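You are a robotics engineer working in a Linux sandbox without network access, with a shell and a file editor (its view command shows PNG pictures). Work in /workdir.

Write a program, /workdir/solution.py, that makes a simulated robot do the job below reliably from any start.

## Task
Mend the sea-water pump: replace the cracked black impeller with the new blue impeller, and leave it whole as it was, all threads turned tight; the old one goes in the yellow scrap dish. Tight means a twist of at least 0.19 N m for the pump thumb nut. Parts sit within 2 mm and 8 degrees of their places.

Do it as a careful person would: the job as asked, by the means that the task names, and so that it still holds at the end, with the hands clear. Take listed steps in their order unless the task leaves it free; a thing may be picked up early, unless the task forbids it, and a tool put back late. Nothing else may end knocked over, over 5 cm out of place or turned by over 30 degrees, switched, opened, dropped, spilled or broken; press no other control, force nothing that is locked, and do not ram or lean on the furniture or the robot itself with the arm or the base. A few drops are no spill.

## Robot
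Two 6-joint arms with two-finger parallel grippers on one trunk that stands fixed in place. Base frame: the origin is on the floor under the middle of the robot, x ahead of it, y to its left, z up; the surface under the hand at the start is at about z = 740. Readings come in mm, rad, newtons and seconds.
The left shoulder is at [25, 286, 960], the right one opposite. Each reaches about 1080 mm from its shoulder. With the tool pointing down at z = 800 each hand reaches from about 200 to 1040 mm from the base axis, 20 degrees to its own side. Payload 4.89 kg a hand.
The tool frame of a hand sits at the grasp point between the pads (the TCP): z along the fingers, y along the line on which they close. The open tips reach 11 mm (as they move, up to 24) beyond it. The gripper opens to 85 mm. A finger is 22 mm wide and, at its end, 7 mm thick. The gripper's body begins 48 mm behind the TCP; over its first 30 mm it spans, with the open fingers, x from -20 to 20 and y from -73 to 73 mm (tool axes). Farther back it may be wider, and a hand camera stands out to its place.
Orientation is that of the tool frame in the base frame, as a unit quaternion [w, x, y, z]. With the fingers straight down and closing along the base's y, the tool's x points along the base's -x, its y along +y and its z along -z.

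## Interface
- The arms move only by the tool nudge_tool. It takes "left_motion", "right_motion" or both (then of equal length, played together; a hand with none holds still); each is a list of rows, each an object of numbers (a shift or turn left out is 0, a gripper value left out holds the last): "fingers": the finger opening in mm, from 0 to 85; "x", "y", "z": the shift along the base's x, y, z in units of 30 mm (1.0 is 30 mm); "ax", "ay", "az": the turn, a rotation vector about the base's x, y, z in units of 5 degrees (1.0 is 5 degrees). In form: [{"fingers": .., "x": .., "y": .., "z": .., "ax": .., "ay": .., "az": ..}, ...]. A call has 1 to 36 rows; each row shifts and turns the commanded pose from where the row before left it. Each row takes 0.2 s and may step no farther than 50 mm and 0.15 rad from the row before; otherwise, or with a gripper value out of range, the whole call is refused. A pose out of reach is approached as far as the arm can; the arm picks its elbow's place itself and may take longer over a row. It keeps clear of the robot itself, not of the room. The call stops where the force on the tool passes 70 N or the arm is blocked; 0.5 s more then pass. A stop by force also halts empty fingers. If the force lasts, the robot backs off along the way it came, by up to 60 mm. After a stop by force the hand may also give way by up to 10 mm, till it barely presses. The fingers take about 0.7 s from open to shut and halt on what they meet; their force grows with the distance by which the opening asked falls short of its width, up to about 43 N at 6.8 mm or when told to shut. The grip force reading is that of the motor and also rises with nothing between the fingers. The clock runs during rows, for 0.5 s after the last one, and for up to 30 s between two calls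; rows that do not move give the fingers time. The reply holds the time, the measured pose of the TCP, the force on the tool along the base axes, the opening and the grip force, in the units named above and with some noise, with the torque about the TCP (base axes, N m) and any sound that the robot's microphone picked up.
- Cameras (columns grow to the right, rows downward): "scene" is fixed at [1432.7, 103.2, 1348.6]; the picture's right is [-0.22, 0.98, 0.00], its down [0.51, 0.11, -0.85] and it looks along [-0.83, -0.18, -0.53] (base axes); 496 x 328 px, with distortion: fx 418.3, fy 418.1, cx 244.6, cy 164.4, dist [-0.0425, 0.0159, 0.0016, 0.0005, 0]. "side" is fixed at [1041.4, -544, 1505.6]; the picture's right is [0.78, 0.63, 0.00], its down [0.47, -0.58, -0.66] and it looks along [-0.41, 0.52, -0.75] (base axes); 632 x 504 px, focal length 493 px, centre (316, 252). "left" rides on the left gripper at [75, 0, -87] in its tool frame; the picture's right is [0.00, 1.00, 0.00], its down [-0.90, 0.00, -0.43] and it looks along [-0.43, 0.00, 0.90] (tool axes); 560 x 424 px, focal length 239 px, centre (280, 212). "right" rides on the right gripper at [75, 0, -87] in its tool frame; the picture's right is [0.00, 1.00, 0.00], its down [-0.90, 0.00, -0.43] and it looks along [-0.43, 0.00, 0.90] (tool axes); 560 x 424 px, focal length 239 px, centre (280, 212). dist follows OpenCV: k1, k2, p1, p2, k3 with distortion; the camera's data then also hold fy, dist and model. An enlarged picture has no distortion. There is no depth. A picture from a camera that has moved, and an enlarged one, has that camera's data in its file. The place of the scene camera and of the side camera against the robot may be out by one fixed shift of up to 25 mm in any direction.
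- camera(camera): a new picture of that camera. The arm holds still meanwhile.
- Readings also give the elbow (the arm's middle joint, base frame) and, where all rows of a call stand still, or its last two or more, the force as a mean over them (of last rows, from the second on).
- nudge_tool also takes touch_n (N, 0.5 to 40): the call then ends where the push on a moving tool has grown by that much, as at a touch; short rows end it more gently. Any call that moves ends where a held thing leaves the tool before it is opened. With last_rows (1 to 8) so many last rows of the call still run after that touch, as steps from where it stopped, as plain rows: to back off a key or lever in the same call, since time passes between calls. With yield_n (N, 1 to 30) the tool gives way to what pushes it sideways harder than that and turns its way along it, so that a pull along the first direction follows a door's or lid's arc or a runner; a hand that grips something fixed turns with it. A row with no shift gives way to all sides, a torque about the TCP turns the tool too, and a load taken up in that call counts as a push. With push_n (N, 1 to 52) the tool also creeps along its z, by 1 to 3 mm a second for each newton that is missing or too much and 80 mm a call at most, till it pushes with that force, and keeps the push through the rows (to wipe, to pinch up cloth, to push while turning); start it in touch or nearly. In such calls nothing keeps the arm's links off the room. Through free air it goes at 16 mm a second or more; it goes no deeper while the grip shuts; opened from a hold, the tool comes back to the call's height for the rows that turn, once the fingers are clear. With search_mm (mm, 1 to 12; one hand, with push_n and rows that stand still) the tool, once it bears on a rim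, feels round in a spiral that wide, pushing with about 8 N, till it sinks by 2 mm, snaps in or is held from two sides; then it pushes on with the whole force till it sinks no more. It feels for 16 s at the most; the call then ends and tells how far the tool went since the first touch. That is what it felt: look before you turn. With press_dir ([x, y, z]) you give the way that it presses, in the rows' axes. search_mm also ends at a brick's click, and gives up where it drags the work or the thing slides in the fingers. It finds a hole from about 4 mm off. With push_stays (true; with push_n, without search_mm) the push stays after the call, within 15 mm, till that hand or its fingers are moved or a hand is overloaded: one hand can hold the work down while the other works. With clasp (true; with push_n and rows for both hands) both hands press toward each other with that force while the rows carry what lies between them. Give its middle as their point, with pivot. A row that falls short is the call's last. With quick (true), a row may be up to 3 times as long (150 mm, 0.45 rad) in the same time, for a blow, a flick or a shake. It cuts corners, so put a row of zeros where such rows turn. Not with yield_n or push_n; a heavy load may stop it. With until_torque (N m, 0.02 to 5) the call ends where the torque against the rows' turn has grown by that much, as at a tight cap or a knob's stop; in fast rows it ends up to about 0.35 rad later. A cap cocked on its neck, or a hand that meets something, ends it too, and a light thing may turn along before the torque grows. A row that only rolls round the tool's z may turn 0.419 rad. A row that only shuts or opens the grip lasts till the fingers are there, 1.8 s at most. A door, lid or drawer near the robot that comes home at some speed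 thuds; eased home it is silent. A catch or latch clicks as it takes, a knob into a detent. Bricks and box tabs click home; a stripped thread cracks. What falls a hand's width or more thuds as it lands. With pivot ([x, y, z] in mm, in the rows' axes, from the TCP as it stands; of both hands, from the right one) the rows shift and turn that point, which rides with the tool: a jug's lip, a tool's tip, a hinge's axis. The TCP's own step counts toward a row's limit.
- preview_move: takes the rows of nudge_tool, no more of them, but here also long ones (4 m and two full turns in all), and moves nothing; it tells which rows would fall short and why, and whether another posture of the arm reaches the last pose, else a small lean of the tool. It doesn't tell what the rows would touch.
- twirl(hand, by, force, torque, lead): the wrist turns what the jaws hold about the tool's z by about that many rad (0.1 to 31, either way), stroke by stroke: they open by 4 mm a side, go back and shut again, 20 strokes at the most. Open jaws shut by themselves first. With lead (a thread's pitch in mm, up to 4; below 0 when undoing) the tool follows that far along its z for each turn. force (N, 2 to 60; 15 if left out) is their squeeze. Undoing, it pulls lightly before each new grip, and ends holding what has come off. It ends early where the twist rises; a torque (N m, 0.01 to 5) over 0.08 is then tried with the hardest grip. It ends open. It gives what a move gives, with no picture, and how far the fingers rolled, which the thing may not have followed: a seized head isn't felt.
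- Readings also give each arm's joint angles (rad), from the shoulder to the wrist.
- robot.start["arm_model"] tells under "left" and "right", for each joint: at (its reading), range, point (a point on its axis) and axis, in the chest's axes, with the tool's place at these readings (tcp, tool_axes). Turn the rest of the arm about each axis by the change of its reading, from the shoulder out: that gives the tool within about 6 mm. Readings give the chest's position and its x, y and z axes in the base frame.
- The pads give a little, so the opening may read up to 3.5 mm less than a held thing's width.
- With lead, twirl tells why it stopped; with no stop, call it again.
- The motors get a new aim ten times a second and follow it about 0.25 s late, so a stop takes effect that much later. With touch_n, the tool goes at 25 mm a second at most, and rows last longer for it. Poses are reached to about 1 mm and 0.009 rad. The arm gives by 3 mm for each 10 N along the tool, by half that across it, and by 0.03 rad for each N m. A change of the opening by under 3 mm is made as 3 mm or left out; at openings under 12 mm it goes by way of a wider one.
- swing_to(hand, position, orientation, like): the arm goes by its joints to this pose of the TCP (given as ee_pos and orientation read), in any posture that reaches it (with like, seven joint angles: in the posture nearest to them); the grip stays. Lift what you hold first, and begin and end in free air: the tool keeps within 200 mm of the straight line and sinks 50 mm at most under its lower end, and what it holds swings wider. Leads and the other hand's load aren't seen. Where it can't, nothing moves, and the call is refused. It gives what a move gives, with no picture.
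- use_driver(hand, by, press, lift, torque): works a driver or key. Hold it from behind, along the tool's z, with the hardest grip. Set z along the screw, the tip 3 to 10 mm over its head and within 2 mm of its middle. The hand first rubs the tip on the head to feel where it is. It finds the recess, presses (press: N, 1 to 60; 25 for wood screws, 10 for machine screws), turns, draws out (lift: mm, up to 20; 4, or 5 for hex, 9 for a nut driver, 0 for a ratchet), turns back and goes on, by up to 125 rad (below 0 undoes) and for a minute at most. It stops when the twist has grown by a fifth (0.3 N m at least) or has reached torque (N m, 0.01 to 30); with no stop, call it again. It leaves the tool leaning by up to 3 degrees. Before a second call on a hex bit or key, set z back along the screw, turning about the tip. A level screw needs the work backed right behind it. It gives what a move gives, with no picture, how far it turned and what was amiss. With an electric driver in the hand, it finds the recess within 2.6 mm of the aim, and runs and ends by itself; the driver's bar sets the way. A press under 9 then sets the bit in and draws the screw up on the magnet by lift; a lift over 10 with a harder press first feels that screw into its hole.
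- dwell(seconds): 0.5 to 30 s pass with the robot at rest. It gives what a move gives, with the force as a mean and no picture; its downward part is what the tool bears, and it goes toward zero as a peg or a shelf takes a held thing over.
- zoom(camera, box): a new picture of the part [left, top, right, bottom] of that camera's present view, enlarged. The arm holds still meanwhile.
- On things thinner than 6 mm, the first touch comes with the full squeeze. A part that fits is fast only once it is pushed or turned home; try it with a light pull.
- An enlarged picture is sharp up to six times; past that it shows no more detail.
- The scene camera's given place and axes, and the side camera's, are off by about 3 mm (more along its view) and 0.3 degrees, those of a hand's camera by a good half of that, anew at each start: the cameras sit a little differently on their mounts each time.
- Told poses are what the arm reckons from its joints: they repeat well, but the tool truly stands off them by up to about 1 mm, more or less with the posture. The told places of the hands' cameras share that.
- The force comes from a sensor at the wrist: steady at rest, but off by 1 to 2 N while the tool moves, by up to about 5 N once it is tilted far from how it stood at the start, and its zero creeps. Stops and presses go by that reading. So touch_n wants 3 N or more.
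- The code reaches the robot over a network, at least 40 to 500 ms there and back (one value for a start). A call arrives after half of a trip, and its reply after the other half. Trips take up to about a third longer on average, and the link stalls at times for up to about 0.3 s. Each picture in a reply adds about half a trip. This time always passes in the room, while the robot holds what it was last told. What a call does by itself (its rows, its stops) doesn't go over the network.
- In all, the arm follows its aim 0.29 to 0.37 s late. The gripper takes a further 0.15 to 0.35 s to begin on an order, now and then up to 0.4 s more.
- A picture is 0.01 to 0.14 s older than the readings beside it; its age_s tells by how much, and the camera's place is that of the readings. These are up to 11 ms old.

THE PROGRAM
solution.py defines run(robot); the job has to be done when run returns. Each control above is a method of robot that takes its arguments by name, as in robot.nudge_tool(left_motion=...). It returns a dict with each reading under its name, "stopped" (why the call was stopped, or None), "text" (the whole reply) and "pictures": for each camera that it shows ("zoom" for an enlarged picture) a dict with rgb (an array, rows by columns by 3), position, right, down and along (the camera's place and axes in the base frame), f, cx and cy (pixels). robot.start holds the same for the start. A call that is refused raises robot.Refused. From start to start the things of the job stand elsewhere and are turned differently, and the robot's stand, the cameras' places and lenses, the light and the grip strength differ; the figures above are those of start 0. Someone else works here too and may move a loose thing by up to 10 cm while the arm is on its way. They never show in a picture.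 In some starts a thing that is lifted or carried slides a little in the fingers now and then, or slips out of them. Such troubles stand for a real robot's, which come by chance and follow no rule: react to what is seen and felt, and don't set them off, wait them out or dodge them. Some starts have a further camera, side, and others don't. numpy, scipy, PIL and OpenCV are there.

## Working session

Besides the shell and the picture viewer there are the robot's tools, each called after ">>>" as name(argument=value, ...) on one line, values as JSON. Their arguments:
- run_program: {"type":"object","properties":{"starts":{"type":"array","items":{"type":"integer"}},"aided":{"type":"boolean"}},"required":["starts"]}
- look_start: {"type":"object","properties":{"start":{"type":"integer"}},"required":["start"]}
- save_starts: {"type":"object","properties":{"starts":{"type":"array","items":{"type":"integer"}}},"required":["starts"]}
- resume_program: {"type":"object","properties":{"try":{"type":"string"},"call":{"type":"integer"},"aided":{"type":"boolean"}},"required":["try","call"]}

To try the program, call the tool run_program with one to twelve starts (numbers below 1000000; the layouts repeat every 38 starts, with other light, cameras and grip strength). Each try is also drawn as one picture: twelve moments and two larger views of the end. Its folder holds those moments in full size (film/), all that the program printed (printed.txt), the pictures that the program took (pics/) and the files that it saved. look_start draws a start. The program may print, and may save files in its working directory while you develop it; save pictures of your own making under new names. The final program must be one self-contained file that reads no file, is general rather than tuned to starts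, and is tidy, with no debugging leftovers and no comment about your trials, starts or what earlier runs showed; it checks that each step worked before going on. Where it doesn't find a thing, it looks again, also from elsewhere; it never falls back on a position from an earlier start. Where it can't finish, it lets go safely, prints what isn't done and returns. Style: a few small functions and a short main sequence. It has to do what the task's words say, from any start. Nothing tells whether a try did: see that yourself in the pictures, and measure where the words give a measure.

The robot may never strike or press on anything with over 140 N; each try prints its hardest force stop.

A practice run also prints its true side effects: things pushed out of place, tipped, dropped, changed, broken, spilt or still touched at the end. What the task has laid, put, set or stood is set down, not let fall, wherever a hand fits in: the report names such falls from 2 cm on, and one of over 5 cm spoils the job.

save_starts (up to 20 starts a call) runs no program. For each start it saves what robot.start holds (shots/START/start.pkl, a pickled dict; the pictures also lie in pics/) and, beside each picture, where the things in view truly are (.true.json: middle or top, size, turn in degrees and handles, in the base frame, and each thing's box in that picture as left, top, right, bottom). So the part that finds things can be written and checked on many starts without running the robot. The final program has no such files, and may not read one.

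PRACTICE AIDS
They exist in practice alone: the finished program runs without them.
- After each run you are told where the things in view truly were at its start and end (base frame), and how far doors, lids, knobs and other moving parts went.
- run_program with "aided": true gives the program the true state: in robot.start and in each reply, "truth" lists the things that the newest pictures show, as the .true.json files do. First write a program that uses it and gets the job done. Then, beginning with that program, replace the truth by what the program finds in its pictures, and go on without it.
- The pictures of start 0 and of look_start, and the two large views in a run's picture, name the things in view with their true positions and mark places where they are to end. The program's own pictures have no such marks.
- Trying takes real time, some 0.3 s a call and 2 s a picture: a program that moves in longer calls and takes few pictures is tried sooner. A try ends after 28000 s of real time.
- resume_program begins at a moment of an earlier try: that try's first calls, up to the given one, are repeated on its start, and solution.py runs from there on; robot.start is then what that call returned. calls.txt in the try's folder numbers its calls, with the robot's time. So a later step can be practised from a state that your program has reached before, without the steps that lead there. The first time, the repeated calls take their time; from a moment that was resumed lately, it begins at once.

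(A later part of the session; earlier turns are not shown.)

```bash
        height = max(CLEAR, target[2, 3])
        if arm.aim[2, 3] < height - 3 and apart(arm.aim, target) > 3:
            arm.rise(height, step=step)
        if target[2, 3] < arm.aim[2, 3] - 3 and apart(arm.aim, target) > 3:
            arm.move(pose(*target[:2, 3], arm.aim[2, 3], yaw_of(target)), step, fingers)
        stop = arm.move(target, step, fingers)
        if stop and "left the tool" in stop:
            arm.move(target, step, fingers)

    def stand_aside(self, arm):
        arm.rise(max(arm.aim[2, 3], 1100))
        arm.move(pose(420, arm.base[1] * 1.15, 1100))

    def over_pump(self):
        return pose(*self.pump[:2, 3], CLEAR, wrap(yaw_of(self.pump), 180))

    # ------------------------------------------------------------ finding things

    def sightings(self, part, levels):
        """Look round from one place after another, and give each pose where the part may be."""
        x, y = (750, -40) if self.pump is None else self.pump[:2, 3]
        for dx, dy, z in ((-130, 30, 1030), (-290, 0, 1030), (-130, 70, 920), (-130, 0, 920), (-40, 90, 920),
                          (-260, 70, 920), (-260, 0, 920), (-20, 0, 960), (-130, 30, 1130)):
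            self.travel(pose(x + dx, y + dy, z), fingers=85)
            view = self.arm.look()
            at, share = match(view, part, levels, view.camera[:2, 3] + [0.2 * (z - MAT), 0], z - MAT - 20)
            if share > 0.7 * SEEN:
                yield at

    def find_pump(self):
        """Measure the pump's pose by its plate, from over its axis."""
        guesses = self.sightings(PLATE, [MAT])
        guess = self.pump if self.pump is not None else next(guesses, None)
        for _ in range(8):
            if guess is None:
                break
            self.pump = guess
            self.travel(self.over_pump())
            view = self.arm.look(place(guess, [0, 0, PLATE.face]), 125)
            at, share = match(view, PLATE, [MAT], guess[:2, 3], 25)
            if share < SEEN:
                guess = next(guesses, None)
            else:
                at = self.pump = turned_like(at, yaw_of(guess), 180) @ self.plate_offset
                if apart(at, guess) < 3:
                    return
                guess = at
            if guess is not None:
                guess = turned_like(guess, yaw_of(self.pump), 180)
        raise Trouble("the pump is not to be found")

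    def see(self, part, near, levels=None, radius=12, spread=UPRIGHT):
        """The part's pose in an enlarged picture from where the hand is, or None."""
        view = self.arm.look(place(near, [0, 0, part.face]), part.radius + radius)
        at, share = match(view, part, levels or [near[2, 3]], near[:2, 3], radius, spread)
        return turned_like(at, yaw_of(near), part.period) if share > SEEN else None

    def find(self, part, last, levels):
        """The pose of a part that stands on one of the levels: where it last was, or wherever it is now."""
        for guess in chain([] if last is None else [last], self.sightings(part, levels)):
            self.travel(pose(*guess[:2, 3], guess[2, 3] + part.face + 55), fingers=85)
            at = self.see(part, guess, levels, 20, LEVEL)
            if at is not None:
                return at if last is None else turned_like(at, yaw_of(last), part.period)
        raise Trouble(f"the {part.name} is not to be found")

    def lift_off_seat(self, item):
        """How far over its seat the item is, if it is on its studs or shaft; else None."""
        self.find_pump()
        seat = self.pump @ item.seat
        at = self.see(item.part, seat, [seat[2, 3], seat[2, 3] + 6], 6)
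        if at is None or apart(at, seat) > 3 or item.part is not NUT and abs(wrap(yaw_of(at) - yaw_of(seat))) > 8:
            return None
        return at[2, 3] - seat[2, 3]

    # ------------------------------------------------------------ setting up

    def set_up(self):
        """Find the pump, choose the nearer arm, and bring the pump within its reach."""
        self.stand_aside(self.arms["left"])
        self.pump = next(self.sightings(PLATE, [MAT]), None)
        if self.pump is None:
            raise Trouble("the pump is not to be found")
        self.pump = turned_like(self.pump, 0, 180)
        nearer = min(self.arms.values(), key=lambda arm: arm.distance(self.pump[:3, 3]))
        if nearer is not self.arm:
            self.stand_aside(self.arm)
            self.arm = nearer
        self.arm.grip(85)
        self.find_pump()
        self.calibrate()
        self.pull_within_reach()

    def see_nuts(self):
        """A picture of the closed pump, and the pixels of the middles of its nuts' tops."""
        view = self.arm.look(place(self.pump, [0, 0, 92]), 62)
        for pump in (self.pump, self.pump @ pose(yaw=180)):
            seats = [pump @ nut.seat for nut in self.nuts]
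            found = [match(view, NUT, [seat[2, 3]], seat[:2, 3], 12, UPRIGHT) for seat in seats]
            if min(share for _, share in found) > SEEN:
                self.pump = pump
                return view, view.project(np.array([place(at, [0, 0, NUT.face]) for at, _ in found]))
        raise Trouble("the thumb nuts are not to be seen")

    def calibrate(self):
        """Work out how the camera sits on the hand, from pictures of the nuts with the wrist turned three ways."""
        arm, sights = self.arm, []
        for yaw in (100, -100, 0):
            arm.move(self.over_pump() @ pose(yaw=yaw))
            sights.append(self.see_nuts())
        tops = np.array([place(nut.seat, [0, 0, NUT.face]) for nut in self.nuts])

        def misses(values):
            nuts = place(self.pump @ pose(*values[6:8], 0, values[8]), tops)
            pixels = [view.project(nuts, view.told @ moved(values[:6])) - seen for view, seen in sights]
            return np.r_[np.ravel(pixels) / 0.4, values[:6] / [2, 2, 2, 0.2, 0.2, 0.2]]

        best = least_squares(misses, np.zeros(9))
        if np.abs(best.fun).max() > 8:
            raise Trouble("the pictures of the pump do not agree")
        arm.mount = moved(best.x[:6])
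        studs = self.pump = self.pump @ pose(*best.x[6:8], 0, best.x[8])
        self.plate_offset = np.eye(4)
        self.find_pump()
        self.plate_offset = np.linalg.inv(self.pump) @ studs
        self.pump = studs

    def pull_within_reach(self):
        """Slide the pump a little closer if its far nut is too far."""
        def excess():
            return max(self.arm.distance((self.pump @ nut.seat)[:3, 3]) for nut in self.nuts) - REACH

        if excess() > 0:
            self.home = self.pump
            way = self.arm.base - self.pump[:2, 3]
            self.slide_pump(self.pump[:2, 3] - [(excess() + 1) * np.linalg.norm(way) / abs(way[0]), 0])
            if excess() > 5:
                raise Trouble("the pump is out of reach")
            self.calibrate()

    def slide_pump(self, goal):
        """Slide the closed pump over the mat, holding it across its nearest nut and its knob."""
        arm = self.arm
        for _ in range(3):
            way = goal - self.pump[:2, 3]
            if np.linalg.norm(way) < 4:
                return
            angle = min(STUDS, key=lambda stud: np.cos(np.radians(stud + yaw_of(self.pump))))
            hold = turned_like(self.pump @ pose(yaw=angle) @ pose(20.4, 0, 100, 90), 0, 180)
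            self.travel(pose(z=CLEAR - hold[2, 3]) @ hold, fingers=70)
            if not arm.move(hold, 5, touch_n=8):
                arm.grip(50)
                arm.move(pose(*way * (1 + 6 / np.linalg.norm(way))) @ hold, 3)
                arm.move(pose(*arm.hand[:2, 3], hold[2, 3], yaw_of(hold)), 3)
                arm.grip(70)
            self.pump = pose(*(arm.hand - hold)[:2, 3]) @ self.pump
            arm.rise(CLEAR)
            self.find_pump()

    def plan_spots(self, items, avoid=()):
        """Choose a free spot on the mat for each item, near the pump and on its left."""
        self.travel(pose(-130, 30, 1030 - MAT) @ pose(*self.pump[:3, 3]), fingers=None)
        top, points = self.arm.look().top_view(self.pump[:2, 3], MAT, 330, 3)
        offset = points[..., :2] - self.pump[:2, 3]
        away = np.linalg.norm(offset, axis=-1)
        mat = np.nanmedian(top[(away > 120) & (away < 140)], axis=0)
        free = (np.abs(blue_share(top) - blue_share(mat)) < 0.05) & (top.sum(-1) > 0.4 * mat.sum())
        free = cv2.medianBlur(free.astype(np.uint8), 3)
        taken = [(nut.at, NUT.radius) for nut in self.nuts if nut.at is not None] + [(at, 30) for at in avoid]
        bother = np.linalg.norm(offset - [-110, 50], axis=-1) + 10 * np.maximum(-20 - offset[..., 1], 0)
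        bother[(self.arm.distance(points) > REACH) | (away < 120)] = np.inf
        for item in sorted(items, key=lambda item: -item.part.radius):
            for at, radius in taken:
                free[np.linalg.norm(points[..., :2] - at[:2, 3], axis=-1) < radius] = 0
            room = 3 * cv2.distanceTransform(free, cv2.DIST_L2, 5) - item.part.radius
            best = np.unravel_index((bother + 20 * np.maximum(24 - room, 0)).argmin(), room.shape)
            if room[best] < 5:
                raise Trouble(f"there is no room to lay down the {item.part.name}")
            self.spots[item] = pose(*points[best], yaw_of(self.pump))
            taken.append((self.spots[item], item.part.radius))

    # ------------------------------------------------------------ handling parts

    def holding(self, part):
        return abs(self.arm.read("width") - part.fingers[2]) < 2.5

    def grasp(self, item, at):
        """Close the fingers on the item where it stands."""
        part, arm = item.part, self.arm
        turns = {NUT: 15, CHAMBER: 360}.get(part, part.period if item.at is not None else 180)
        options = [at @ pose(yaw=turn) for turn in range(0, 360, 360 if part is COVER else turns)]
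        at = min(options, key=lambda option: abs(wrap(yaw_of(option @ part.hold) - arm.heading(option) / 10)))
        hold = at @ part.hold
        hold = min((hold, hold @ pose(yaw=180)), key=lambda option: abs(arm.wrist(option)) // 120)
        self.travel(pose(z=max(28, item.entry + 4) if item.at is None else 28) @ hold, fingers=part.fingers[0])
        if arm.move(hold, 5, touch_n=6):
            return False
        arm.grip(part.fingers[1])
        item.held = np.linalg.inv(arm.hand) @ at
        item.held[1, 3] = (np.linalg.inv(hold) @ at)[1, 3]
        return self.holding(part)

    def pick_up(self, item):
        """Find the item, take it and lift it clear."""
        arm, lift = self.arm, None
        if item is not self.new or item.at is not None:
            if item.at is None or apart(item.at, self.pump @ item.seat) < 15:
                arm.grip(85)
                lift = self.lift_off_seat(item)
        if lift is None:
            item.at = self.find(item.part, item.at, [MAT, PLATE_TOP, TABLE])
            taken = self.grasp(item, item.at)
        elif item.part is NUT:
            taken = self.unscrew(item, lift)
        else:
            item.at = None
            taken = self.grasp(item, pose(z=lift) @ self.pump @ item.seat)
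        if not taken:
            arm.grip(item.part.fingers[0])
        elif lift is not None:
            item.at = self.pump @ item.seat
            arm.rise(min(arm.aim[2, 3] + item.entry + 3, CLEAR), step=5, touch_n=25)
        arm.rise(CLEAR, step=25)
        return taken and self.holding(item.part)

    def lower(self, item, goal, force=4):
        """Lower the held item onto the goal till it bears; gives how far over the goal it then is."""
        hold = self.hand_for(item, goal)
        self.arm.move(pose(z=0 if item.part.soft else -3) @ hold, 2, touch_n=force)
        return self.arm.hand[2, 3] - hold[2, 3]

    @staticmethod
    def hand_for(item, goal):
        """The upright pose of the hand that brings the held item to the goal."""
        hand = pose(yaw=yaw_of(goal) - yaw_of(item.held))
        return pose(*(goal[:3, 3] - place(hand, item.held[:3, 3]))) @ hand

    def set_down(self, item, goal):
        """Stand the held item on a level; False if it is lost on the way or something is under it."""
        arm = self.arm
        goal = pose(*goal[:3, 3], yaw_of(arm.aim @ item.held))
        self.travel(pose(z=30) @ self.hand_for(item, goal), step=30)
        if not self.holding(item.part):
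            return False
        if not arm.move(pose(z=6) @ self.hand_for(item, goal), 5, touch_n=4):
            self.lower(item, pose(z=-9 * (not item.part.soft)) @ goal)
        if arm.hand[2, 3] - self.hand_for(item, goal)[2, 3] > 12 and self.holding(item.part):
            arm.rise(CLEAR, step=25)
            return False
        kept = self.holding(item.part)
        arm.grip(item.part.fingers[0])
        arm.rise(arm.aim[2, 3] + 35, step=15)
        item.at = goal
        return kept

    def lay_aside(self, item):
        for _ in range(3):
            if item not in self.spots:
                self.plan_spots([item])
            if self.set_down(item, self.spots[item]):
                return True
            if not self.holding(item.part):
                return False
            self.plan_spots([item], [self.spots[item]])
        raise Trouble(f"the {item.part.name} cannot be laid down")

    def scrap(self, item):
        """Lay the held item in the dish, and see that it is there."""
        dish = self.dish = self.find_dish()
        if not self.set_down(item, pose(*dish[:2, 3], DISH_FLOOR)):
            return False
        self.arm.rise(DISH_FLOOR + 80)
        return self.see(item.part, item.at, radius=30) is not None

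    def find_dish(self):
        for guess in chain([self.dish], self.sightings_held(DISH)):
            self.travel(pose(*guess[:2, 3] + [45, 0], CLEAR), step=30)
            at = self.see(DISH, guess, radius=20, spread=LEVEL)
            if at is not None:
                return at
        raise Trouble("the scrap dish is not to be found")

    def check_hold(self, item):
        """Measure how the item sits in the fingers; False if it has slid too far to be fitted."""
        part, hand = item.part, self.arm.hand
        if part.soft:
            squash = self.arm.read("width") / (2 * part.radius)
            part = replace(part, outline=part.outline * [squash, 1, 1, 1, 1])
        guess = hand @ item.held
        view = self.arm.look(place(guess, [0, 0, part.face]), part.radius + 6)
        at, share = fit(view, part, guess, GRIPPED)
        if share < SEEN or np.abs(gap(guess, at)).max() > 2.5:
            return False
        item.held = np.linalg.inv(hand) @ at
        return True

    def install(self, item):
        """Put the held item on its studs or shaft, and see that it is on its seat."""
        arm = self.arm
        for _ in range(3):
            self.travel(self.over_pump(), step=25)
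            self.find_pump()
            if not self.holding(item.part):
                return False
            if not self.check_hold(item):
                self.lay_aside(item)
                return False
            seat = self.pump @ item.seat
            seat = turned_like(seat, yaw_of(arm.aim @ item.held), {NUT: 1e-3, NEW_IMPELLER: 180}.get(item.part, 360))
            for height in (item.entry + 9, item.entry + 3):
                above = self.hand_for(item, pose(z=height) @ seat)
                self.travel(above, step=15)
                arm.trim(above)
            left = self.lower(item, pose(z=NUT_TURNS - 1) @ seat if item.part is NUT else seat)
            if 2.5 < left < item.entry - 3 and item.part is not NUT:
                left = self.lower(item, seat, 15)
            if left < 2.5 or not self.holding(item.part):
                break
            arm.rise(CLEAR, step=15)
        else:
            self.lay_aside(item)
            return False
        if item.part is NUT:
            self.screw_on(seat)
        else:
            arm.grip(item.part.fingers[0])
        arm.rise(CLEAR, step=15)
        item.at = seat
        lift = self.lift_off_seat(item)
        if lift is None or lift > 2:
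            return False
        item.at = None
        return True

    def bring(self, item, put):
        """Pick the item up and put it away, taking it again if it gets lost or does not go home."""
        for _ in range(6):
            if self.pick_up(item) and put(item):
                return
        raise Trouble(f"the {item.part.name} could not be moved")

    # ------------------------------------------------------------ the nuts

    def over_nut(self, seat, wrist):
        """The hand's pose on a nut at which the turning fingers clear the knob."""
        at = pose(*seat[:2, 3], seat[2, 3] + 33)
        return at @ pose(yaw=self.arm.heading(at) + wrist)

    def unscrew(self, nut, lift):
        """Turn the nut off, pulling lightly, and end with it in the fingers."""
        arm, seat = self.arm, self.pump @ nut.seat
        hold = self.over_nut(seat, -WRIST_RANGE)
        self.travel(pose(*hold[:2, 3], CLEAR, yaw_of(arm.aim)), fingers=31)
        arm.move(pose(z=18) @ hold)
        arm.trim(pose(z=18) @ hold)
        if arm.move(hold, 4, touch_n=6):
            return False
        for stroke in range(11):
            unloaded = arm.read("ft_force")[2]
            arm.play([{"fingers": 17}, {"z": 0.08}] + roll(2 * WRIST_RANGE))
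            if not self.holding(NUT):
                return False
            if stroke >= NUT_TURNS - lift - 1.5 and arm.read("ft_force")[2] > unloaded - 2.5:
                nut.held = np.linalg.inv(arm.hand) @ pose(z=NUT_TURNS) @ seat
                if not arm.rise(hold[2, 3] + 8, step=1.5, touch_n=5):
                    return self.holding(NUT)
                arm.move(pose(z=2.4) @ self.over_nut(seat, WRIST_RANGE), 3)
            arm.play([{"fingers": 31}, {"z": -0.08}] + roll(-2 * WRIST_RANGE))
        raise Trouble("a thumb nut does not come off")

    def screw_on(self, seat):
        """Run the nut that is held on its stud down to its seat, with a light grip."""
        arm = self.arm
        turned = arm.wrist(arm.aim) + WRIST_RANGE
        arm.play([{"z": -0.03}] + roll(-turned))
        arm.grip(31)
        for _ in range(9):
            arm.move(self.over_nut(seat, arm.wrist(arm.aim)))
            arm.play(roll(WRIST_RANGE - arm.wrist(arm.aim)) + [{"fingers": 22}])
            stop = arm.play(roll(-2 * WRIST_RANGE) + [{"fingers": 31}], until_torque=0.13)
            turned += WRIST_RANGE - arm.wrist(arm.aim)
            if stop:
                arm.grip(31)
            if turned > 360 * (NUT_TURNS - 0.8 if stop else NUT_TURNS + 1):
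                return

    def tighten(self, nut):
        """Turn a nut with the hardest grip till its twist has twice reached what is wanted."""
        arm = self.arm
        self.find_pump()
        seat = self.pump @ nut.seat
        across = yaw_of(self.pump) + np.degrees(np.arctan2(nut.seat[1, 3], nut.seat[0, 3]))
        hold = turned_like(pose(*seat[:2, 3], seat[2, 3] + 29, across), arm.heading(seat), 180) @ pose(yaw=35)
        self.travel(pose(z=20) @ hold, fingers=31)
        arm.trim(pose(z=20) @ hold)
        reached = 0
        for _ in range(10):
            if arm.move(hold, 4, touch_n=8 if arm.aim[2, 3] > hold[2, 3] + 5 else None):
                break
            arm.grip(0)
            if not self.holding(NUT):
                break
            stop = arm.play(roll(-70, 3.5), until_torque=TWIST)
            arm.grip(31)
            reached += bool(stop and "torque" in stop)
            if reached == 2:
                break
        arm.grip(31)
        arm.rise(CLEAR, step=15)
        lift = self.lift_off_seat(nut)
        return reached == 2 and lift is not None and lift < 2

    # ------------------------------------------------------------ the steps

    def open_pump(self):
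        parts = self.nuts + [self.cover, self.chamber]
        self.plan_spots(parts)
        for item in parts:
            self.bring(item, self.lay_aside)

    def scrap_old_impeller(self):
        self.dish = self.find(DISH, None, [MAT, TABLE])
        self.bring(self.old, self.scrap)

    def fit_new_impeller(self):
        self.bring(self.new, self.install)

    def close_pump(self):
        for item in [self.chamber, self.cover] + self.nuts[::-1]:
            self.bring(item, self.install)

    def tighten_nuts(self):
        for nut in self.nuts:
            if not any(self.tighten(nut) for _ in range(3)):
                raise Trouble("a thumb nut does not get tight")

    def finish(self):
        if self.home is not None:
            self.slide_pump(self.home[:2, 3])
        self.withdraw()

    def withdraw(self):
        self.arm.rise(max(self.arm.aim[2, 3], CLEAR), step=15)
        self.arm.move(pose(*self.arm.aim[:2, 3] - [200, 0], 1030), fingers=85)


def run(robot):
    job = Job(robot)
    steps = [("find the pump", job.set_up),
             ("open the pump", job.open_pump),
             ("scrap the old impeller", job.scrap_old_impeller),
             ("fit the new impeller", job.fit_new_impeller),
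             ("close the pump", job.close_pump),
             ("tighten the nuts", job.tighten_nuts),
             ("clear the hands", job.finish)]
    for number, (_, step) in enumerate(steps):
        try:
            step()
        except (Trouble, robot.Refused) as trouble:
            print(f"Stopped: {trouble}. Not done: {', '.join(name for name, _ in steps[number:])}.")
            return
    print("The pump is mended.")
EOF
python3 - <<'EOF'
s=open('/workdir/src/1_parts.py').read()
s=s.replace("from dataclasses import dataclass\n","from dataclasses import dataclass, replace\nfrom itertools import chain\n")
s=s.replace('''def apart(a, b):''','''def turned_like(at, yaw, period):
    """The pose turned by whole periods till it is nearest to this yaw."""
    return at @ pose(yaw=period * round(wrap(yaw - yaw_of(at)) / period))


def apart(a, b):''')
open('/workdir/src/1_parts.py','w').write(s)
s=open('/workdir/src/4_job.py').read()
s=s.replace("def sightings(self, part, levels):","def sightings(self, part, levels, fingers=85):").replace("self.travel(pose(x + dx, y + dy, z), fingers=85)","self.travel(pose(x + dx, y + dy, z), fingers)")
s=s.replace("self.sightings_held(DISH)","self.sightings(DISH, [MAT, TABLE], None)").replace("guesses = self.sightings(PLATE, [MAT])","guesses = self.sightings(PLATE, [MAT], None)")
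s=s.replace("if arm.move(hold, 4, touch_n=8 if arm.aim[2, 3] > hold[2, 3] + 5 else None):","if arm.move(hold, 4, **({'touch_n': 8} if arm.aim[2, 3] > hold[2, 3] + 5 else {})):")
open('/workdir/src/4_job.py','w').write(s)
EOF
cat > src/9_dev.py <<'EOF'


# ================= development logging (not part of the final program)
import time as _t, functools as _f, traceback as _tb, builtins as _b, pickle as _pk
np.set_printoptions(precision=2,suppress=True,linewidth=200)
_log=open('log.txt','w'); _S=dict(d=0,n=0,t=0,truth={})
def _L(*a): _log.write(f"{_S['n']:4d} {_S['t']:6.1f} "+' '*_S['d']+' '.join(map(str,a))+'\n'); _log.flush()
def _d(x):
    if isinstance(x,np.ndarray) and x.shape==(4,4): return f"<{x[0,3]:.1f} {x[1,3]:.1f} {x[2,3]:.1f} y{yaw_of(x):.1f}"+(f" t{tilt_of(x):.1f}>" if tilt_of(x)>.05 else ">")
    if isinstance(x,Item): return x.part.name+(str(_S['job'].nuts.index(x)) if x.part is NUT else '')
    if isinstance(x,Part): return x.name
    if isinstance(x,(float,np.floating)): return f"{x:.2f}"
    if isinstance(x,(tuple,list)): return '('+' '.join(map(_d,x))+')'
    if isinstance(x,(View,Job,Arm)): return ''
    if callable(x): return x.__name__
    return str(x)
def _wrapm(cls,name):
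    fn=getattr(cls,name)
    @_f.wraps(fn)
    def g(self,*a,**k):
        _S['job']=self; _L('>',name,*map(_d,a)); _S['d']+=1
        try: r=fn(self,*a,**k)
        finally: _S['d']-=1
        ex=''
        if name in('find_pump','calibrate','slide_pump'): ex='pump '+_d(self.pump)
        if name=='calibrate': ex+=f" mount {gap(np.eye(4),self.arm.mount)} off {_d(self.plate_offset)}"
        if name in('check_hold','grasp'): ex='held '+(_d(a[0].held) if a[0].held is not None else '-')
        if name=='plan_spots': ex=' '.join(_d(k_)+_d(v) for k_,v in self.spots.items())
        _L('<',name,_d(r),ex)
        if name in('bring','calibrate','pick_up','set_down','install','tighten','slide_pump'):
            try: _pk.dump({k_:v for k_,v in _state(self).items()},open(f"state_{_S['n']}.pkl",'wb'))
            except Exception as e: _L('nostate',e)
        return r
    setattr(cls,name,g)
def _state(j):
    return dict(side=j.arm.side,mount=j.arm.mount,aim=j.arm.aim,pump=j.pump,plate_offset=j.plate_offset,home=j.home,dish=getattr(j,'dish',None),
        items=[(i.at,i.held,j.spots.get(i)) for i in j.nuts+[j.cover,j.chamber,j.old,j.new]])
for _n,_v in list(vars(Job).items()):
    if callable(_v) and not isinstance(_v,staticmethod) and not _n.startswith('_') and _n not in ('travel','holding','over_pump','over_nut','sightings','stand_aside','see','see_nuts','hand_for'): _wrapm(Job,_n)
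_match=match
def match(view,part,levels,centre,radius,*a,**k):
    t=_t.process_time(); r=_match(view,part,levels,centre,radius,*a,**k); _L('match',part.name,'r',round(radius),_d(r),f'{_t.process_time()-t:.1f}s'); return r
_fit=fit
def fit(view,part,guess,spread):
    r=_fit(view,part,guess,spread)
    if spread is GRIPPED: _L('fit',_d(guess),_d(r),gap(guess,r[0]))
    return r
class _Robot:
    def __init__(s,r): s._r=r; s.start=r.start; s.Refused=r.Refused; s.tr(r.start)
    def tr(s,r):
        for t in r.get('truth',[]) or []:
            if 'centre' not in t: continue
            old=_S['truth'].setdefault(t['name'],[]); key=(*map(int,t['centre']),int(t['yaw']),int(t['tilt']))
            if not any(np.abs(np.subtract(key[:3],o[:3])).max()<1.5 and abs(wrap(key[3]-o[3]))<3 and abs(key[4]-o[4])<2 for o in old[-(6 if 'nut' in t['name'] else 1):]):
                old.append(key); _L('   TRUE',t['name'],key)
    def __getattr__(s,name):
        fn=getattr(s._r,name)
        def g(**k):
            r=fn(**k); _S['n']+=1; _S['t']=r.get('time_s',_S['t'])
            if name not in('camera','zoom'):
                h='left' if 'left_motion' in k or k.get('hand')=='left' else 'right'; rows=k.get(h+'_motion',[])
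                fs=[x['fingers'] for x in rows if 'fingers' in x]; opt={a:b for a,b in k.items() if 'motion' not in a}
                q=r[h+'_orientation']; R=Rotation.from_quat(np.roll(q,-1)).as_matrix()@FLIP[:3,:3]
                extra=[l[:70] for l in r['text'].split('\n') if l and not l.startswith(('left_','right_','chest','time_s','left joints','right joints','truth','stopped'))]
                _L('.',h[0],len(rows),fs or '',opt or '',np.array(r[h+'_ee_pos']).round(1).tolist(),f"y{np.degrees(np.arctan2(R[1,0],R[0,0])):.1f} F{r[h+'_ft_force']} T{r[h+'_ft_torque'][2]} w{r[h+'_width']} g{r[h+'_grasp_force']}",'STOP '+r['stopped'].split('): ')[-1][:34] if r['stopped'] else '',extra or '')
            s.tr(r); return r
        return g
_run=run
def print(*a): _L(*a); _b.print(*a)
def run(robot):
    try: _run(_Robot(robot))
    except Exception: _L(_tb.format_exc()); _b.print(_tb.format_exc()[-400:])
EOF
cat > build.sh <<'EOF'
cd /workdir; cat src/1_parts.py src/2_vision.py src/3_arm.py src/4_job.py > final.py
if [ "$1" = final ]; then cp final.py solution.py; else cat final.py src/9_dev.py $1 > solution.py; fi
python3 -m py_compile solution.py && wc -l final.py
EOF
sh build.sh; cat > g7.py <<'EOF'
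from vt import *
import pickle
for run,n,part,z,c,r,sp in [('007_start0',51,NUT,749,(665,-185),20,UPRIGHT),('007_start0',135,COVER,749,(625,-100),20,UPRIGHT),('007_start0',127,COVER,849,(795,-95),10,GRIPPED),
  ('007_start0',139,CHAMBER,795,(795,-95),6,UPRIGHT),('008_start0',165,CHAMBER,749,(765,35),20,UPRIGHT),('008_start0',200,NEW_IMPELLER,749,(637,30),20,UPRIGHT),('008_start0',171,OLD_IMPELLER,795,(795,-95),6,UPRIGHT),
  ('007_start0',2,PLATE,749,(720,-95),260,LEVEL),('007_start0',2,NEW_IMPELLER,749,(720,-95),260,LEVEL),('007_start0',2,NUT,749,(720,-95),260,LEVEL),('007_start0',2,NUT,826,(720,-95),260,LEVEL),('007_start0',2,COVER,749,(720,-95),260,LEVEL),('007_start0',2,CHAMBER,749,(720,-95),260,LEVEL),('007_start0',2,DISH,749,(720,-95),260,LEVEL)]:
    v=V(run,n); t=time.time(); at,q=match(v,part,[z],c,r,sp); print(run,n,part.name,at is not None and desc(at),round(q,2),round(time.time()-t,2))
ims=[]
for i in (0,7,13,19,28,36):
    s=pickle.load(open(f'shots/{i}/start.pkl','rb')); v=View(s['pictures']['right' if i<28 else 'left'],np.eye(4))
    for part in (DISH,NEW_IMPELLER,PLATE):
        at,q=match(v,part,[749],(600,0),300); print(i,part.name,at is not None and desc(at),round(q,2))
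        if part is DISH and at is not None: ims.append(overlay(v,part,at))
sheet(ims,3)
EOF
python3 g7.py
```

```text
872 final.py
007_start0 51 thumb nut [ 667.12 -184.32  748.55] yaw 4.17 rot [ 0. -0.] 0.73 0.07
007_start0 135 cover [625.18 -99.7  748.89] yaw 0.01 rot [ 0. -0.] 0.72 0.39
007_start0 127 cover [795.08 -95.08 849.72] yaw -0.01 rot [ 0.02 -0.05] 0.58 0.34
007_start0 139 chamber [795.32 -94.48 795.85] yaw 0.02 rot [ 0. -0.] 0.73 0.27
008_start0 165 chamber [765.79  34.29 748.91] yaw 0.04 rot [ 0. -0.] 0.75 0.29
008_start0 200 new impeller [637.21  30.46 749.1 ] yaw 2.93 rot [ 0. -0.] 0.97 0.19
008_start0 171 old impeller [795.24 -94.53 795.23] yaw -0.02 rot [-0.  0.] 0.8 0.13
007_start0 2 pump [794.54 -93.89 749.  ] yaw -0.10 rot [-0. -0.] 0.85 0.44
007_start0 2 new impeller [637.76  30.55 749.  ] yaw 3.12 rot [-0. -0.] 0.69 0.13
007_start0 2 thumb nut [ 686.73 -317.94  749.  ] yaw 3.82 rot [-0.  0.] 0.34 0.15
007_start0 2 thumb nut [761.64 -74.9  826.  ] yaw -2.87 rot [ 0. -0.] 0.6 0.16
007_start0 2 cover [ 720.25 -344.2   749.  ] yaw 0.58 rot [0. 0.] 0.3 0.15
007_start0 2 chamber [ 717.38 -326.26  749.  ] yaw -1.69 rot [-0. -0.] 0.27 0.17
007_start0 2 scrap dish False 0.0 0.18
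0 scrap dish [494.83 -92.44 749.  ] yaw 89.93 rot [-0. -0.] 0.67
0 new impeller [636.    27.94 749.  ] yaw 2.53 rot [-0.  0.] 0.44
0 pump [789.82 -93.68 749.  ] yaw 0.26 rot [-0. -0.] 0.6
7 scrap dish [ 494.2  -144.01  749.  ] yaw 0.17 rot [0. 0.] 0.54
7 new impeller [625.23 -48.52 749.  ] yaw 44.70 rot [-0. -0.] 0.43
7 pump [ 780.67 -144.26  749.  ] yaw 0.35 rot [-0. -0.] 0.58
13 scrap dish [541.1  -40.11 749.  ] yaw 0.06 rot [-0.  0.] 0.78
13 new impeller [615.04  57.2  749.  ] yaw 46.63 rot [-0.  0.] 0.4
13 pump False 0.0
19 scrap dish [ 596.03 -140.12  749.  ] yaw 89.88 rot [0. 0.] 0.49
19 new impeller [710.83 -25.02 749.  ] yaw 14.07 rot [0. 0.] 0.35
19 pump False 0.0
28 scrap dish [498.82   7.46 749.  ] yaw -0.03 rot [-0. -0.] 0.75
28 new impeller [592.47 179.53 749.  ] yaw 24.56 rot [0. 0.] 0.45
28 pump False 0.0
36 scrap dish [495.17  63.77 749.  ] yaw 0.04 rot [-0.  0.] 0.63
36 new impeller [645.76 131.06 749.  ] yaw 26.33 rot [0. 0.] 0.4
36 pump [ 718.07 -199.34  749.  ] yaw 108.18 rot [-0. -0.] 0.39
```

```bash
cd /workdir && cat build.sh && cat src/1_parts.py src/2_vision.py
```

```text
cd /workdir; cat src/1_parts.py src/2_vision.py src/3_arm.py src/4_job.py > final.py
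if [ "$1" = final ]; then cp final.py solution.py; else cat final.py src/9_dev.py $1 > solution.py; fi
python3 -m py_compile solution.py && wc -l final.py
"""Replace the impeller of the sea-water pump.

One arm takes off the thumb nuts, the cover and the chamber, swaps the impeller
and builds the pump up again. Things are found by fitting their outlines to the
pictures of that arm's hand camera. Lengths are in mm and angles in degrees,
unless said otherwise; a pose is a 4 x 4 matrix in the base frame.
"""
from dataclasses import dataclass, replace
from itertools import chain

import cv2
import numpy as np
from scipy.optimize import least_squares
from scipy.spatial.transform import Rotation


class Trouble(Exception):
    """A step did not work."""


# ---------------------------------------------------------------- geometry

def pose(x=0.0, y=0.0, z=0.0, yaw=0.0):
    return moved([x, y, z, 0, 0, yaw])


def moved(step):
    """The pose for a shift and a rotation vector."""
    out = np.eye(4)
    out[:3, :3] = Rotation.from_rotvec(step[3:], degrees=True).as_matrix()
    out[:3, 3] = step[:3]
    return out


def place(frame, points):
    return np.asarray(points) @ frame[:3, :3].T + frame[:3, 3]


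def yaw_of(frame):
    return np.degrees(np.arctan2(frame[1, 0], frame[0, 0]))


def tilt_of(frame):
    return np.degrees(np.arccos(min(1.0, frame[2, 2])))


def wrap(angle, period=360.0):
    return (angle + period / 2) % period - period / 2


def turned_like(at, yaw, period):
    """The pose turned by whole periods till it is nearest to this yaw."""
    return at @ pose(yaw=period * round(wrap(yaw - yaw_of(at)) / period))


def apart(a, b):
    """The level distance between two poses."""
    return np.linalg.norm(a[:2, 3] - b[:2, 3])


# ---------------------------------------------------------------- the parts
# An outline is an array of level edge points: x, y, z and the normal's x, y.

def arc(radius, z, x=0.0, span=(0, 360), step=0.8):
    count = max(2, int(np.radians(span[1] - span[0]) * radius / step))
    a = np.radians(span[0] + (np.arange(count) + 0.5) * (span[1] - span[0]) / count)
    return np.c_[x + radius * np.cos(a), radius * np.sin(a), np.full(count, z), np.cos(a), np.sin(a)]


def line(start, end, z, step=0.8):
    run = np.subtract(end, start, dtype=float)
    count = max(1, round(np.linalg.norm(run) / step))
    points = start + (np.arange(count)[:, None] + 0.5) / count * run
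    normal = np.array([run[1], -run[0]]) / np.linalg.norm(run)
    return np.c_[points, np.full(count, z), np.tile(normal, (count, 1))]


def around(copies, *edges, first=0.0):
    """The edges, repeated evenly round the z axis."""
    edges = np.vstack(edges)
    turns = [pose(yaw=first + 360 * k / copies) for k in range(copies)]
    return np.vstack([np.c_[place(t, edges[:, :3]), edges[:, 3:] @ t[:2, :2].T] for t in turns])


@dataclass(eq=False)
class Part:
    """A kind of thing. Its origin is the middle of its foot."""
    name: str
    outline: np.ndarray
    face: float                 # the height of the face that shows most of the outline
    period: float               # the turn after which it looks the same
    radius: float
    colour: tuple               # a ring on that face, and the least and most share of blue on it
    hold: np.ndarray = None     # the hand's pose on it
    fingers: tuple = None       # the opening to go round it, the one asked to hold it, and its width
    soft: bool = False


NUT = Part("thumb nut", np.vstack([
    arc(3.3, 15, step=0.3),
    around(24, line((11.66, 0), (12.36, 1.05), 15, 0.6), line((12.36, -1.05), (11.66, 0), 15, 0.6),
           arc(12.41, 15, span=(5.5, 9.5)))]),
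    15, 15, 13, (8, 0.25, 0.42), pose(z=27.5), (35, 17, 24.4))
COVER = Part("cover", np.vstack([
    arc(9, 18.85), arc(10.5, 17.35),
    around(3, arc(8, 4.4, 39, (-100, 100)), arc(4.47, 5, 39), arc(3.4, 3.9, 39),
           arc(27.85, 5, span=(20, 100)), first=30)]),
    5, 120, 47, (22, 0, 0.29), pose(z=33), (33, 13, 20.8))
CHAMBER = Part("chamber", np.vstack([
    arc(12.9, 25.4, step=1.2), arc(24.95, 25.9, step=2), arc(26.8, 25.9, step=1.2),
    around(3, arc(8, 25.3, 39, (-100, 100)), arc(4.4, 26, 39), arc(3.4, 24.75, 39),
           arc(28.5, 25.2, span=(20, 100), step=2), first=30)]),
    26, 120, 55, (19, 0, 0.29), pose(0, -9.4, 24.5), (85, 60, 75.6))
VANES = np.vstack([
    arc(7.73, 22),
    around(6, arc(10.54, 22, span=(11, 49)), arc(2.2, 22, 19.88, (-120, 120), 0.6),
           line((11, -1.5), (17.5, -1.5), 22), line((17.5, 1.5), (11, 1.5), 22))])
OLD_IMPELLER = Part("old impeller", VANES, 22, 60, 22, (9.1, 0, 0.42), pose(z=28.5, yaw=90), (52, 36, 44.1))
NEW_IMPELLER = Part("new impeller", VANES, 22, 60, 22, (9.1, 0.42, 1), pose(z=28, yaw=90), (52, 39, 39), soft=True)
PLATE = Part("pump", around(2, line((95, -68), (95, 68), 12, 3), line((93, 70), (-93, 70), 12, 3)),
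             12, 180, 118, (62, 0.39, 1))
DISH = Part("scrap dish", around(4, line((55, -42), (55, 42), 25, 2), line((52, -42), (52, 42), 25, 2)),
            25, 90, 75, (30, 0, 0.23))


# ---------------------------------------------------------------- vision

class View:
    """A picture of a hand camera, with the camera's corrected pose."""

    def __init__(self, picture, mount):
        self.rgb = picture["rgb"].astype(np.float32)
        self.f = picture["f"]
        self.centre = np.array([picture["cx"], picture["cy"]]) - 0.5
        self.told = np.eye(4)
        self.told[:3] = np.column_stack([picture[k] for k in ("right", "down", "along", "position")])
        self.camera = self.told @ mount
        self.slopes, self.grain = slopes(self.rgb)

    def project(self, points, camera=None):
        camera = self.camera if camera is None else camera
        seen = (points - camera[:3, 3]) @ camera[:3, :3]
        return self.centre + self.f * seen[..., :2] / np.maximum(seen[..., 2:], 1)

    def top_view(self, centre, z, half, pixel):
        """The level square round centre as seen from above (rows: y, columns: x), and its points."""
        steps = np.arange(-half, half + pixel / 2, pixel)
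        points = np.stack(np.broadcast_arrays(centre[0] + steps, centre[1] + steps[:, None], z), -1)
        shrink = pixel * self.f / np.linalg.norm(self.camera[:3, 3] - [*centre[:2], z])
        smooth = cv2.GaussianBlur(self.rgb, (0, 0), 0.4 * shrink) if shrink > 1 else self.rgb
        return sample(smooth, self.project(points), np.nan), points


def sample(image, pixels, outside=0.0):
    return cv2.remap(image, pixels.astype(np.float32), None, cv2.INTER_LINEAR, borderValue=(outside,) * 4)


def slopes(rgb):
    """The colour gradients along columns and rows, and the size of those that are only grain."""
    smooth = cv2.GaussianBlur(np.sqrt(rgb + 10), (0, 0), 1.0)
    gx, gy = (cv2.Sobel(smooth, cv2.CV_32F, dx, 1 - dx, scale=1 / 8) for dx in (1, 0))
    grain = np.nanpercentile(np.sqrt((gx ** 2 + gy ** 2).sum(-1)), 30)
    return (np.nan_to_num(gx), np.nan_to_num(gy)), max(grain, 0.01)


def candidates(view, part, z, centre, radius, count):
    """The poses, with the foot at z and within radius of centre, where the part's face matches best."""
    pixel = max(part.radius / 60, min(radius / 100, part.radius / 14), 0.4)
    face = part.outline[abs(part.outline[:, 2] - part.face) < 1.5]
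    half = int(np.abs(face[:, :2]).max() * 1.42 / pixel) + 2
    top, points = view.top_view(centre, z + part.face, radius + half * pixel, pixel)
    if np.isnan(top).mean() > 0.98:
        return []
    (gx, gy), grain = slopes(top)
    power = (gx ** 2 + gy ** 2).sum(-1) + (4 * grain) ** 2
    field = np.dstack([(gx ** 2 - gy ** 2).sum(-1) / power, 2 * (gx * gy).sum(-1) / power])
    yaws = np.arange(0, part.period, np.degrees(2 * pixel / part.radius))
    scores = []
    for yaw in yaws:
        edges = around(1, face, first=yaw)
        columns, rows = np.round(edges[:, :2] / pixel).astype(int).T + half
        stencil = np.zeros((2 * half + 1, 2 * half + 1, 2), np.float32)
        nx, ny = edges[:, 3:].T
        np.add.at(stencil, (rows, columns), np.c_[nx ** 2 - ny ** 2, 2 * nx * ny])
        scores.append(cv2.matchTemplate(field, stencil, cv2.TM_CCORR))
    best, turn = np.max(scores, 0), yaws[np.argmax(scores, 0)]
    points = points[half:-half, half:-half]
    found = []
    for _ in range(count):
        peak = np.unravel_index(best.argmax(), best.shape)
        found.append(pose(*points[peak][:2], z, turn[peak]))
        best[np.linalg.norm(points - points[peak], axis=-1) < 3 * pixel + 1] = -np.inf
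    return found


def edges_near(view, part, at, reach):
    """For each outline point: its normal in the picture, the nearest edge along it, and that edge's weight."""
    points = part.outline[:, :3]
    pixels = view.project(place(at, points))
    along = view.project(place(at, points + part.outline[:, [4, 3, 2]] * [-0.1, 0.1, 0])) - pixels
    along /= np.linalg.norm(along, axis=1, keepdims=True)
    normal = along[:, ::-1] * [1, -1]
    steps = np.arange(-np.ceil(2 * reach) - 1, np.ceil(2 * reach) + 2) / 2
    gx, gy = (sample(g, pixels[:, None] + steps[:, None] * normal[:, None]) for g in view.slopes)
    across, lengthwise = (np.linalg.norm(gx * d[:, :1, None] + gy * d[:, 1:, None], axis=-1) for d in (normal, along))
    before, here, after = across[:, :-2], across[:, 1:-1], across[:, 2:]
    clear = np.maximum(here - 1.5 * lengthwise[:, 1:-1], 0) * (here >= before) * (here > after)
    weight = clear ** 2 / (clear ** 2 + (2.5 * view.grain) ** 2)
    peak = np.arange(len(points)), (weight * clear ** 0.3 * np.exp(-(steps[1:-1] / reach) ** 2)).argmax(1)
    shift = (before - after)[peak] / np.minimum((before - 2 * here + after)[peak], -1e-9) / 4
    return normal, pixels + (steps[1:-1][peak[1]] + np.clip(shift, -0.3, 0.3))[:, None] * normal, weight[peak]


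def fit(view, part, guess, spread):
    """Move the guess till the outline lies on the picture's edges; gives the pose and the share that does.

    spread tells how far the guess may be off in each of its shifts and turns; 0 holds one fixed.
    """
    def pixels(step):
        return view.project(place(guess @ moved(step), part.outline[:, :3]))

    per_mm = view.f / np.linalg.norm(guess[:3, 3] - view.camera[:3, 3])
    step, prior = np.zeros(6), np.diag(1 / np.maximum(spread, 1e-4) ** 2)
    for reach in (1.5, 1.1, 0.8, 0.6, 0.4, 0.4):
        reach = max(reach * per_mm, 1 + reach)
        normal, edge, weight = edges_near(view, part, guess @ moved(step), reach)
        here = pixels(step)
        rates = np.column_stack([((pixels(step + 0.01 * unit) - here) * normal).sum(1) / 0.01 for unit in np.eye(6)])
        start, gap = step, ((edge - here) * normal).sum(1)
        for _ in range(6):
            miss = gap - rates @ (step - start)
            trust = weight * 100 / len(gap) / (miss ** 2 + (0.3 * reach) ** 2)
            step = step + np.linalg.solve(rates.T * trust @ rates + prior, rates.T @ (trust * miss) - prior @ step)
    at = guess @ moved(step)
    _, edge, weight = edges_near(view, part, at, reach)
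    return at, float(np.mean(weight * (np.linalg.norm(edge - pixels(step), axis=1) < 0.6 * reach)))


def blue_share(rgb):
    return rgb[..., 2] / (rgb.sum(-1) + 1)


def has_colour(view, part, at):
    ring, least, most = part.colour
    shares = blue_share(sample(view.rgb, view.project(place(at, arc(ring, part.face)[:, :3]))[None], np.nan))
    return np.mean((shares >= least) & (shares <= most)) > 0.4


LEVEL = (3, 3, 0, 0, 0, 5)
UPRIGHT = (3, 3, 3, 0, 0, 5)
GRIPPED = (2, 2, 1, 1.5, 1.5, 3)


def match(view, part, levels, centre, radius, spread=LEVEL):
    """The best fit of the part, standing at one of the levels near centre, and the share of it that shows."""
    fits = [fit(view, part, guess, spread) for z in levels for guess in candidates(view, part, z, centre, radius, 3)]
    fits = [(at, share) for at, share in fits if has_colour(view, part, at)]
    return max(fits, key=lambda found: found[1], default=(None, 0.0))
```

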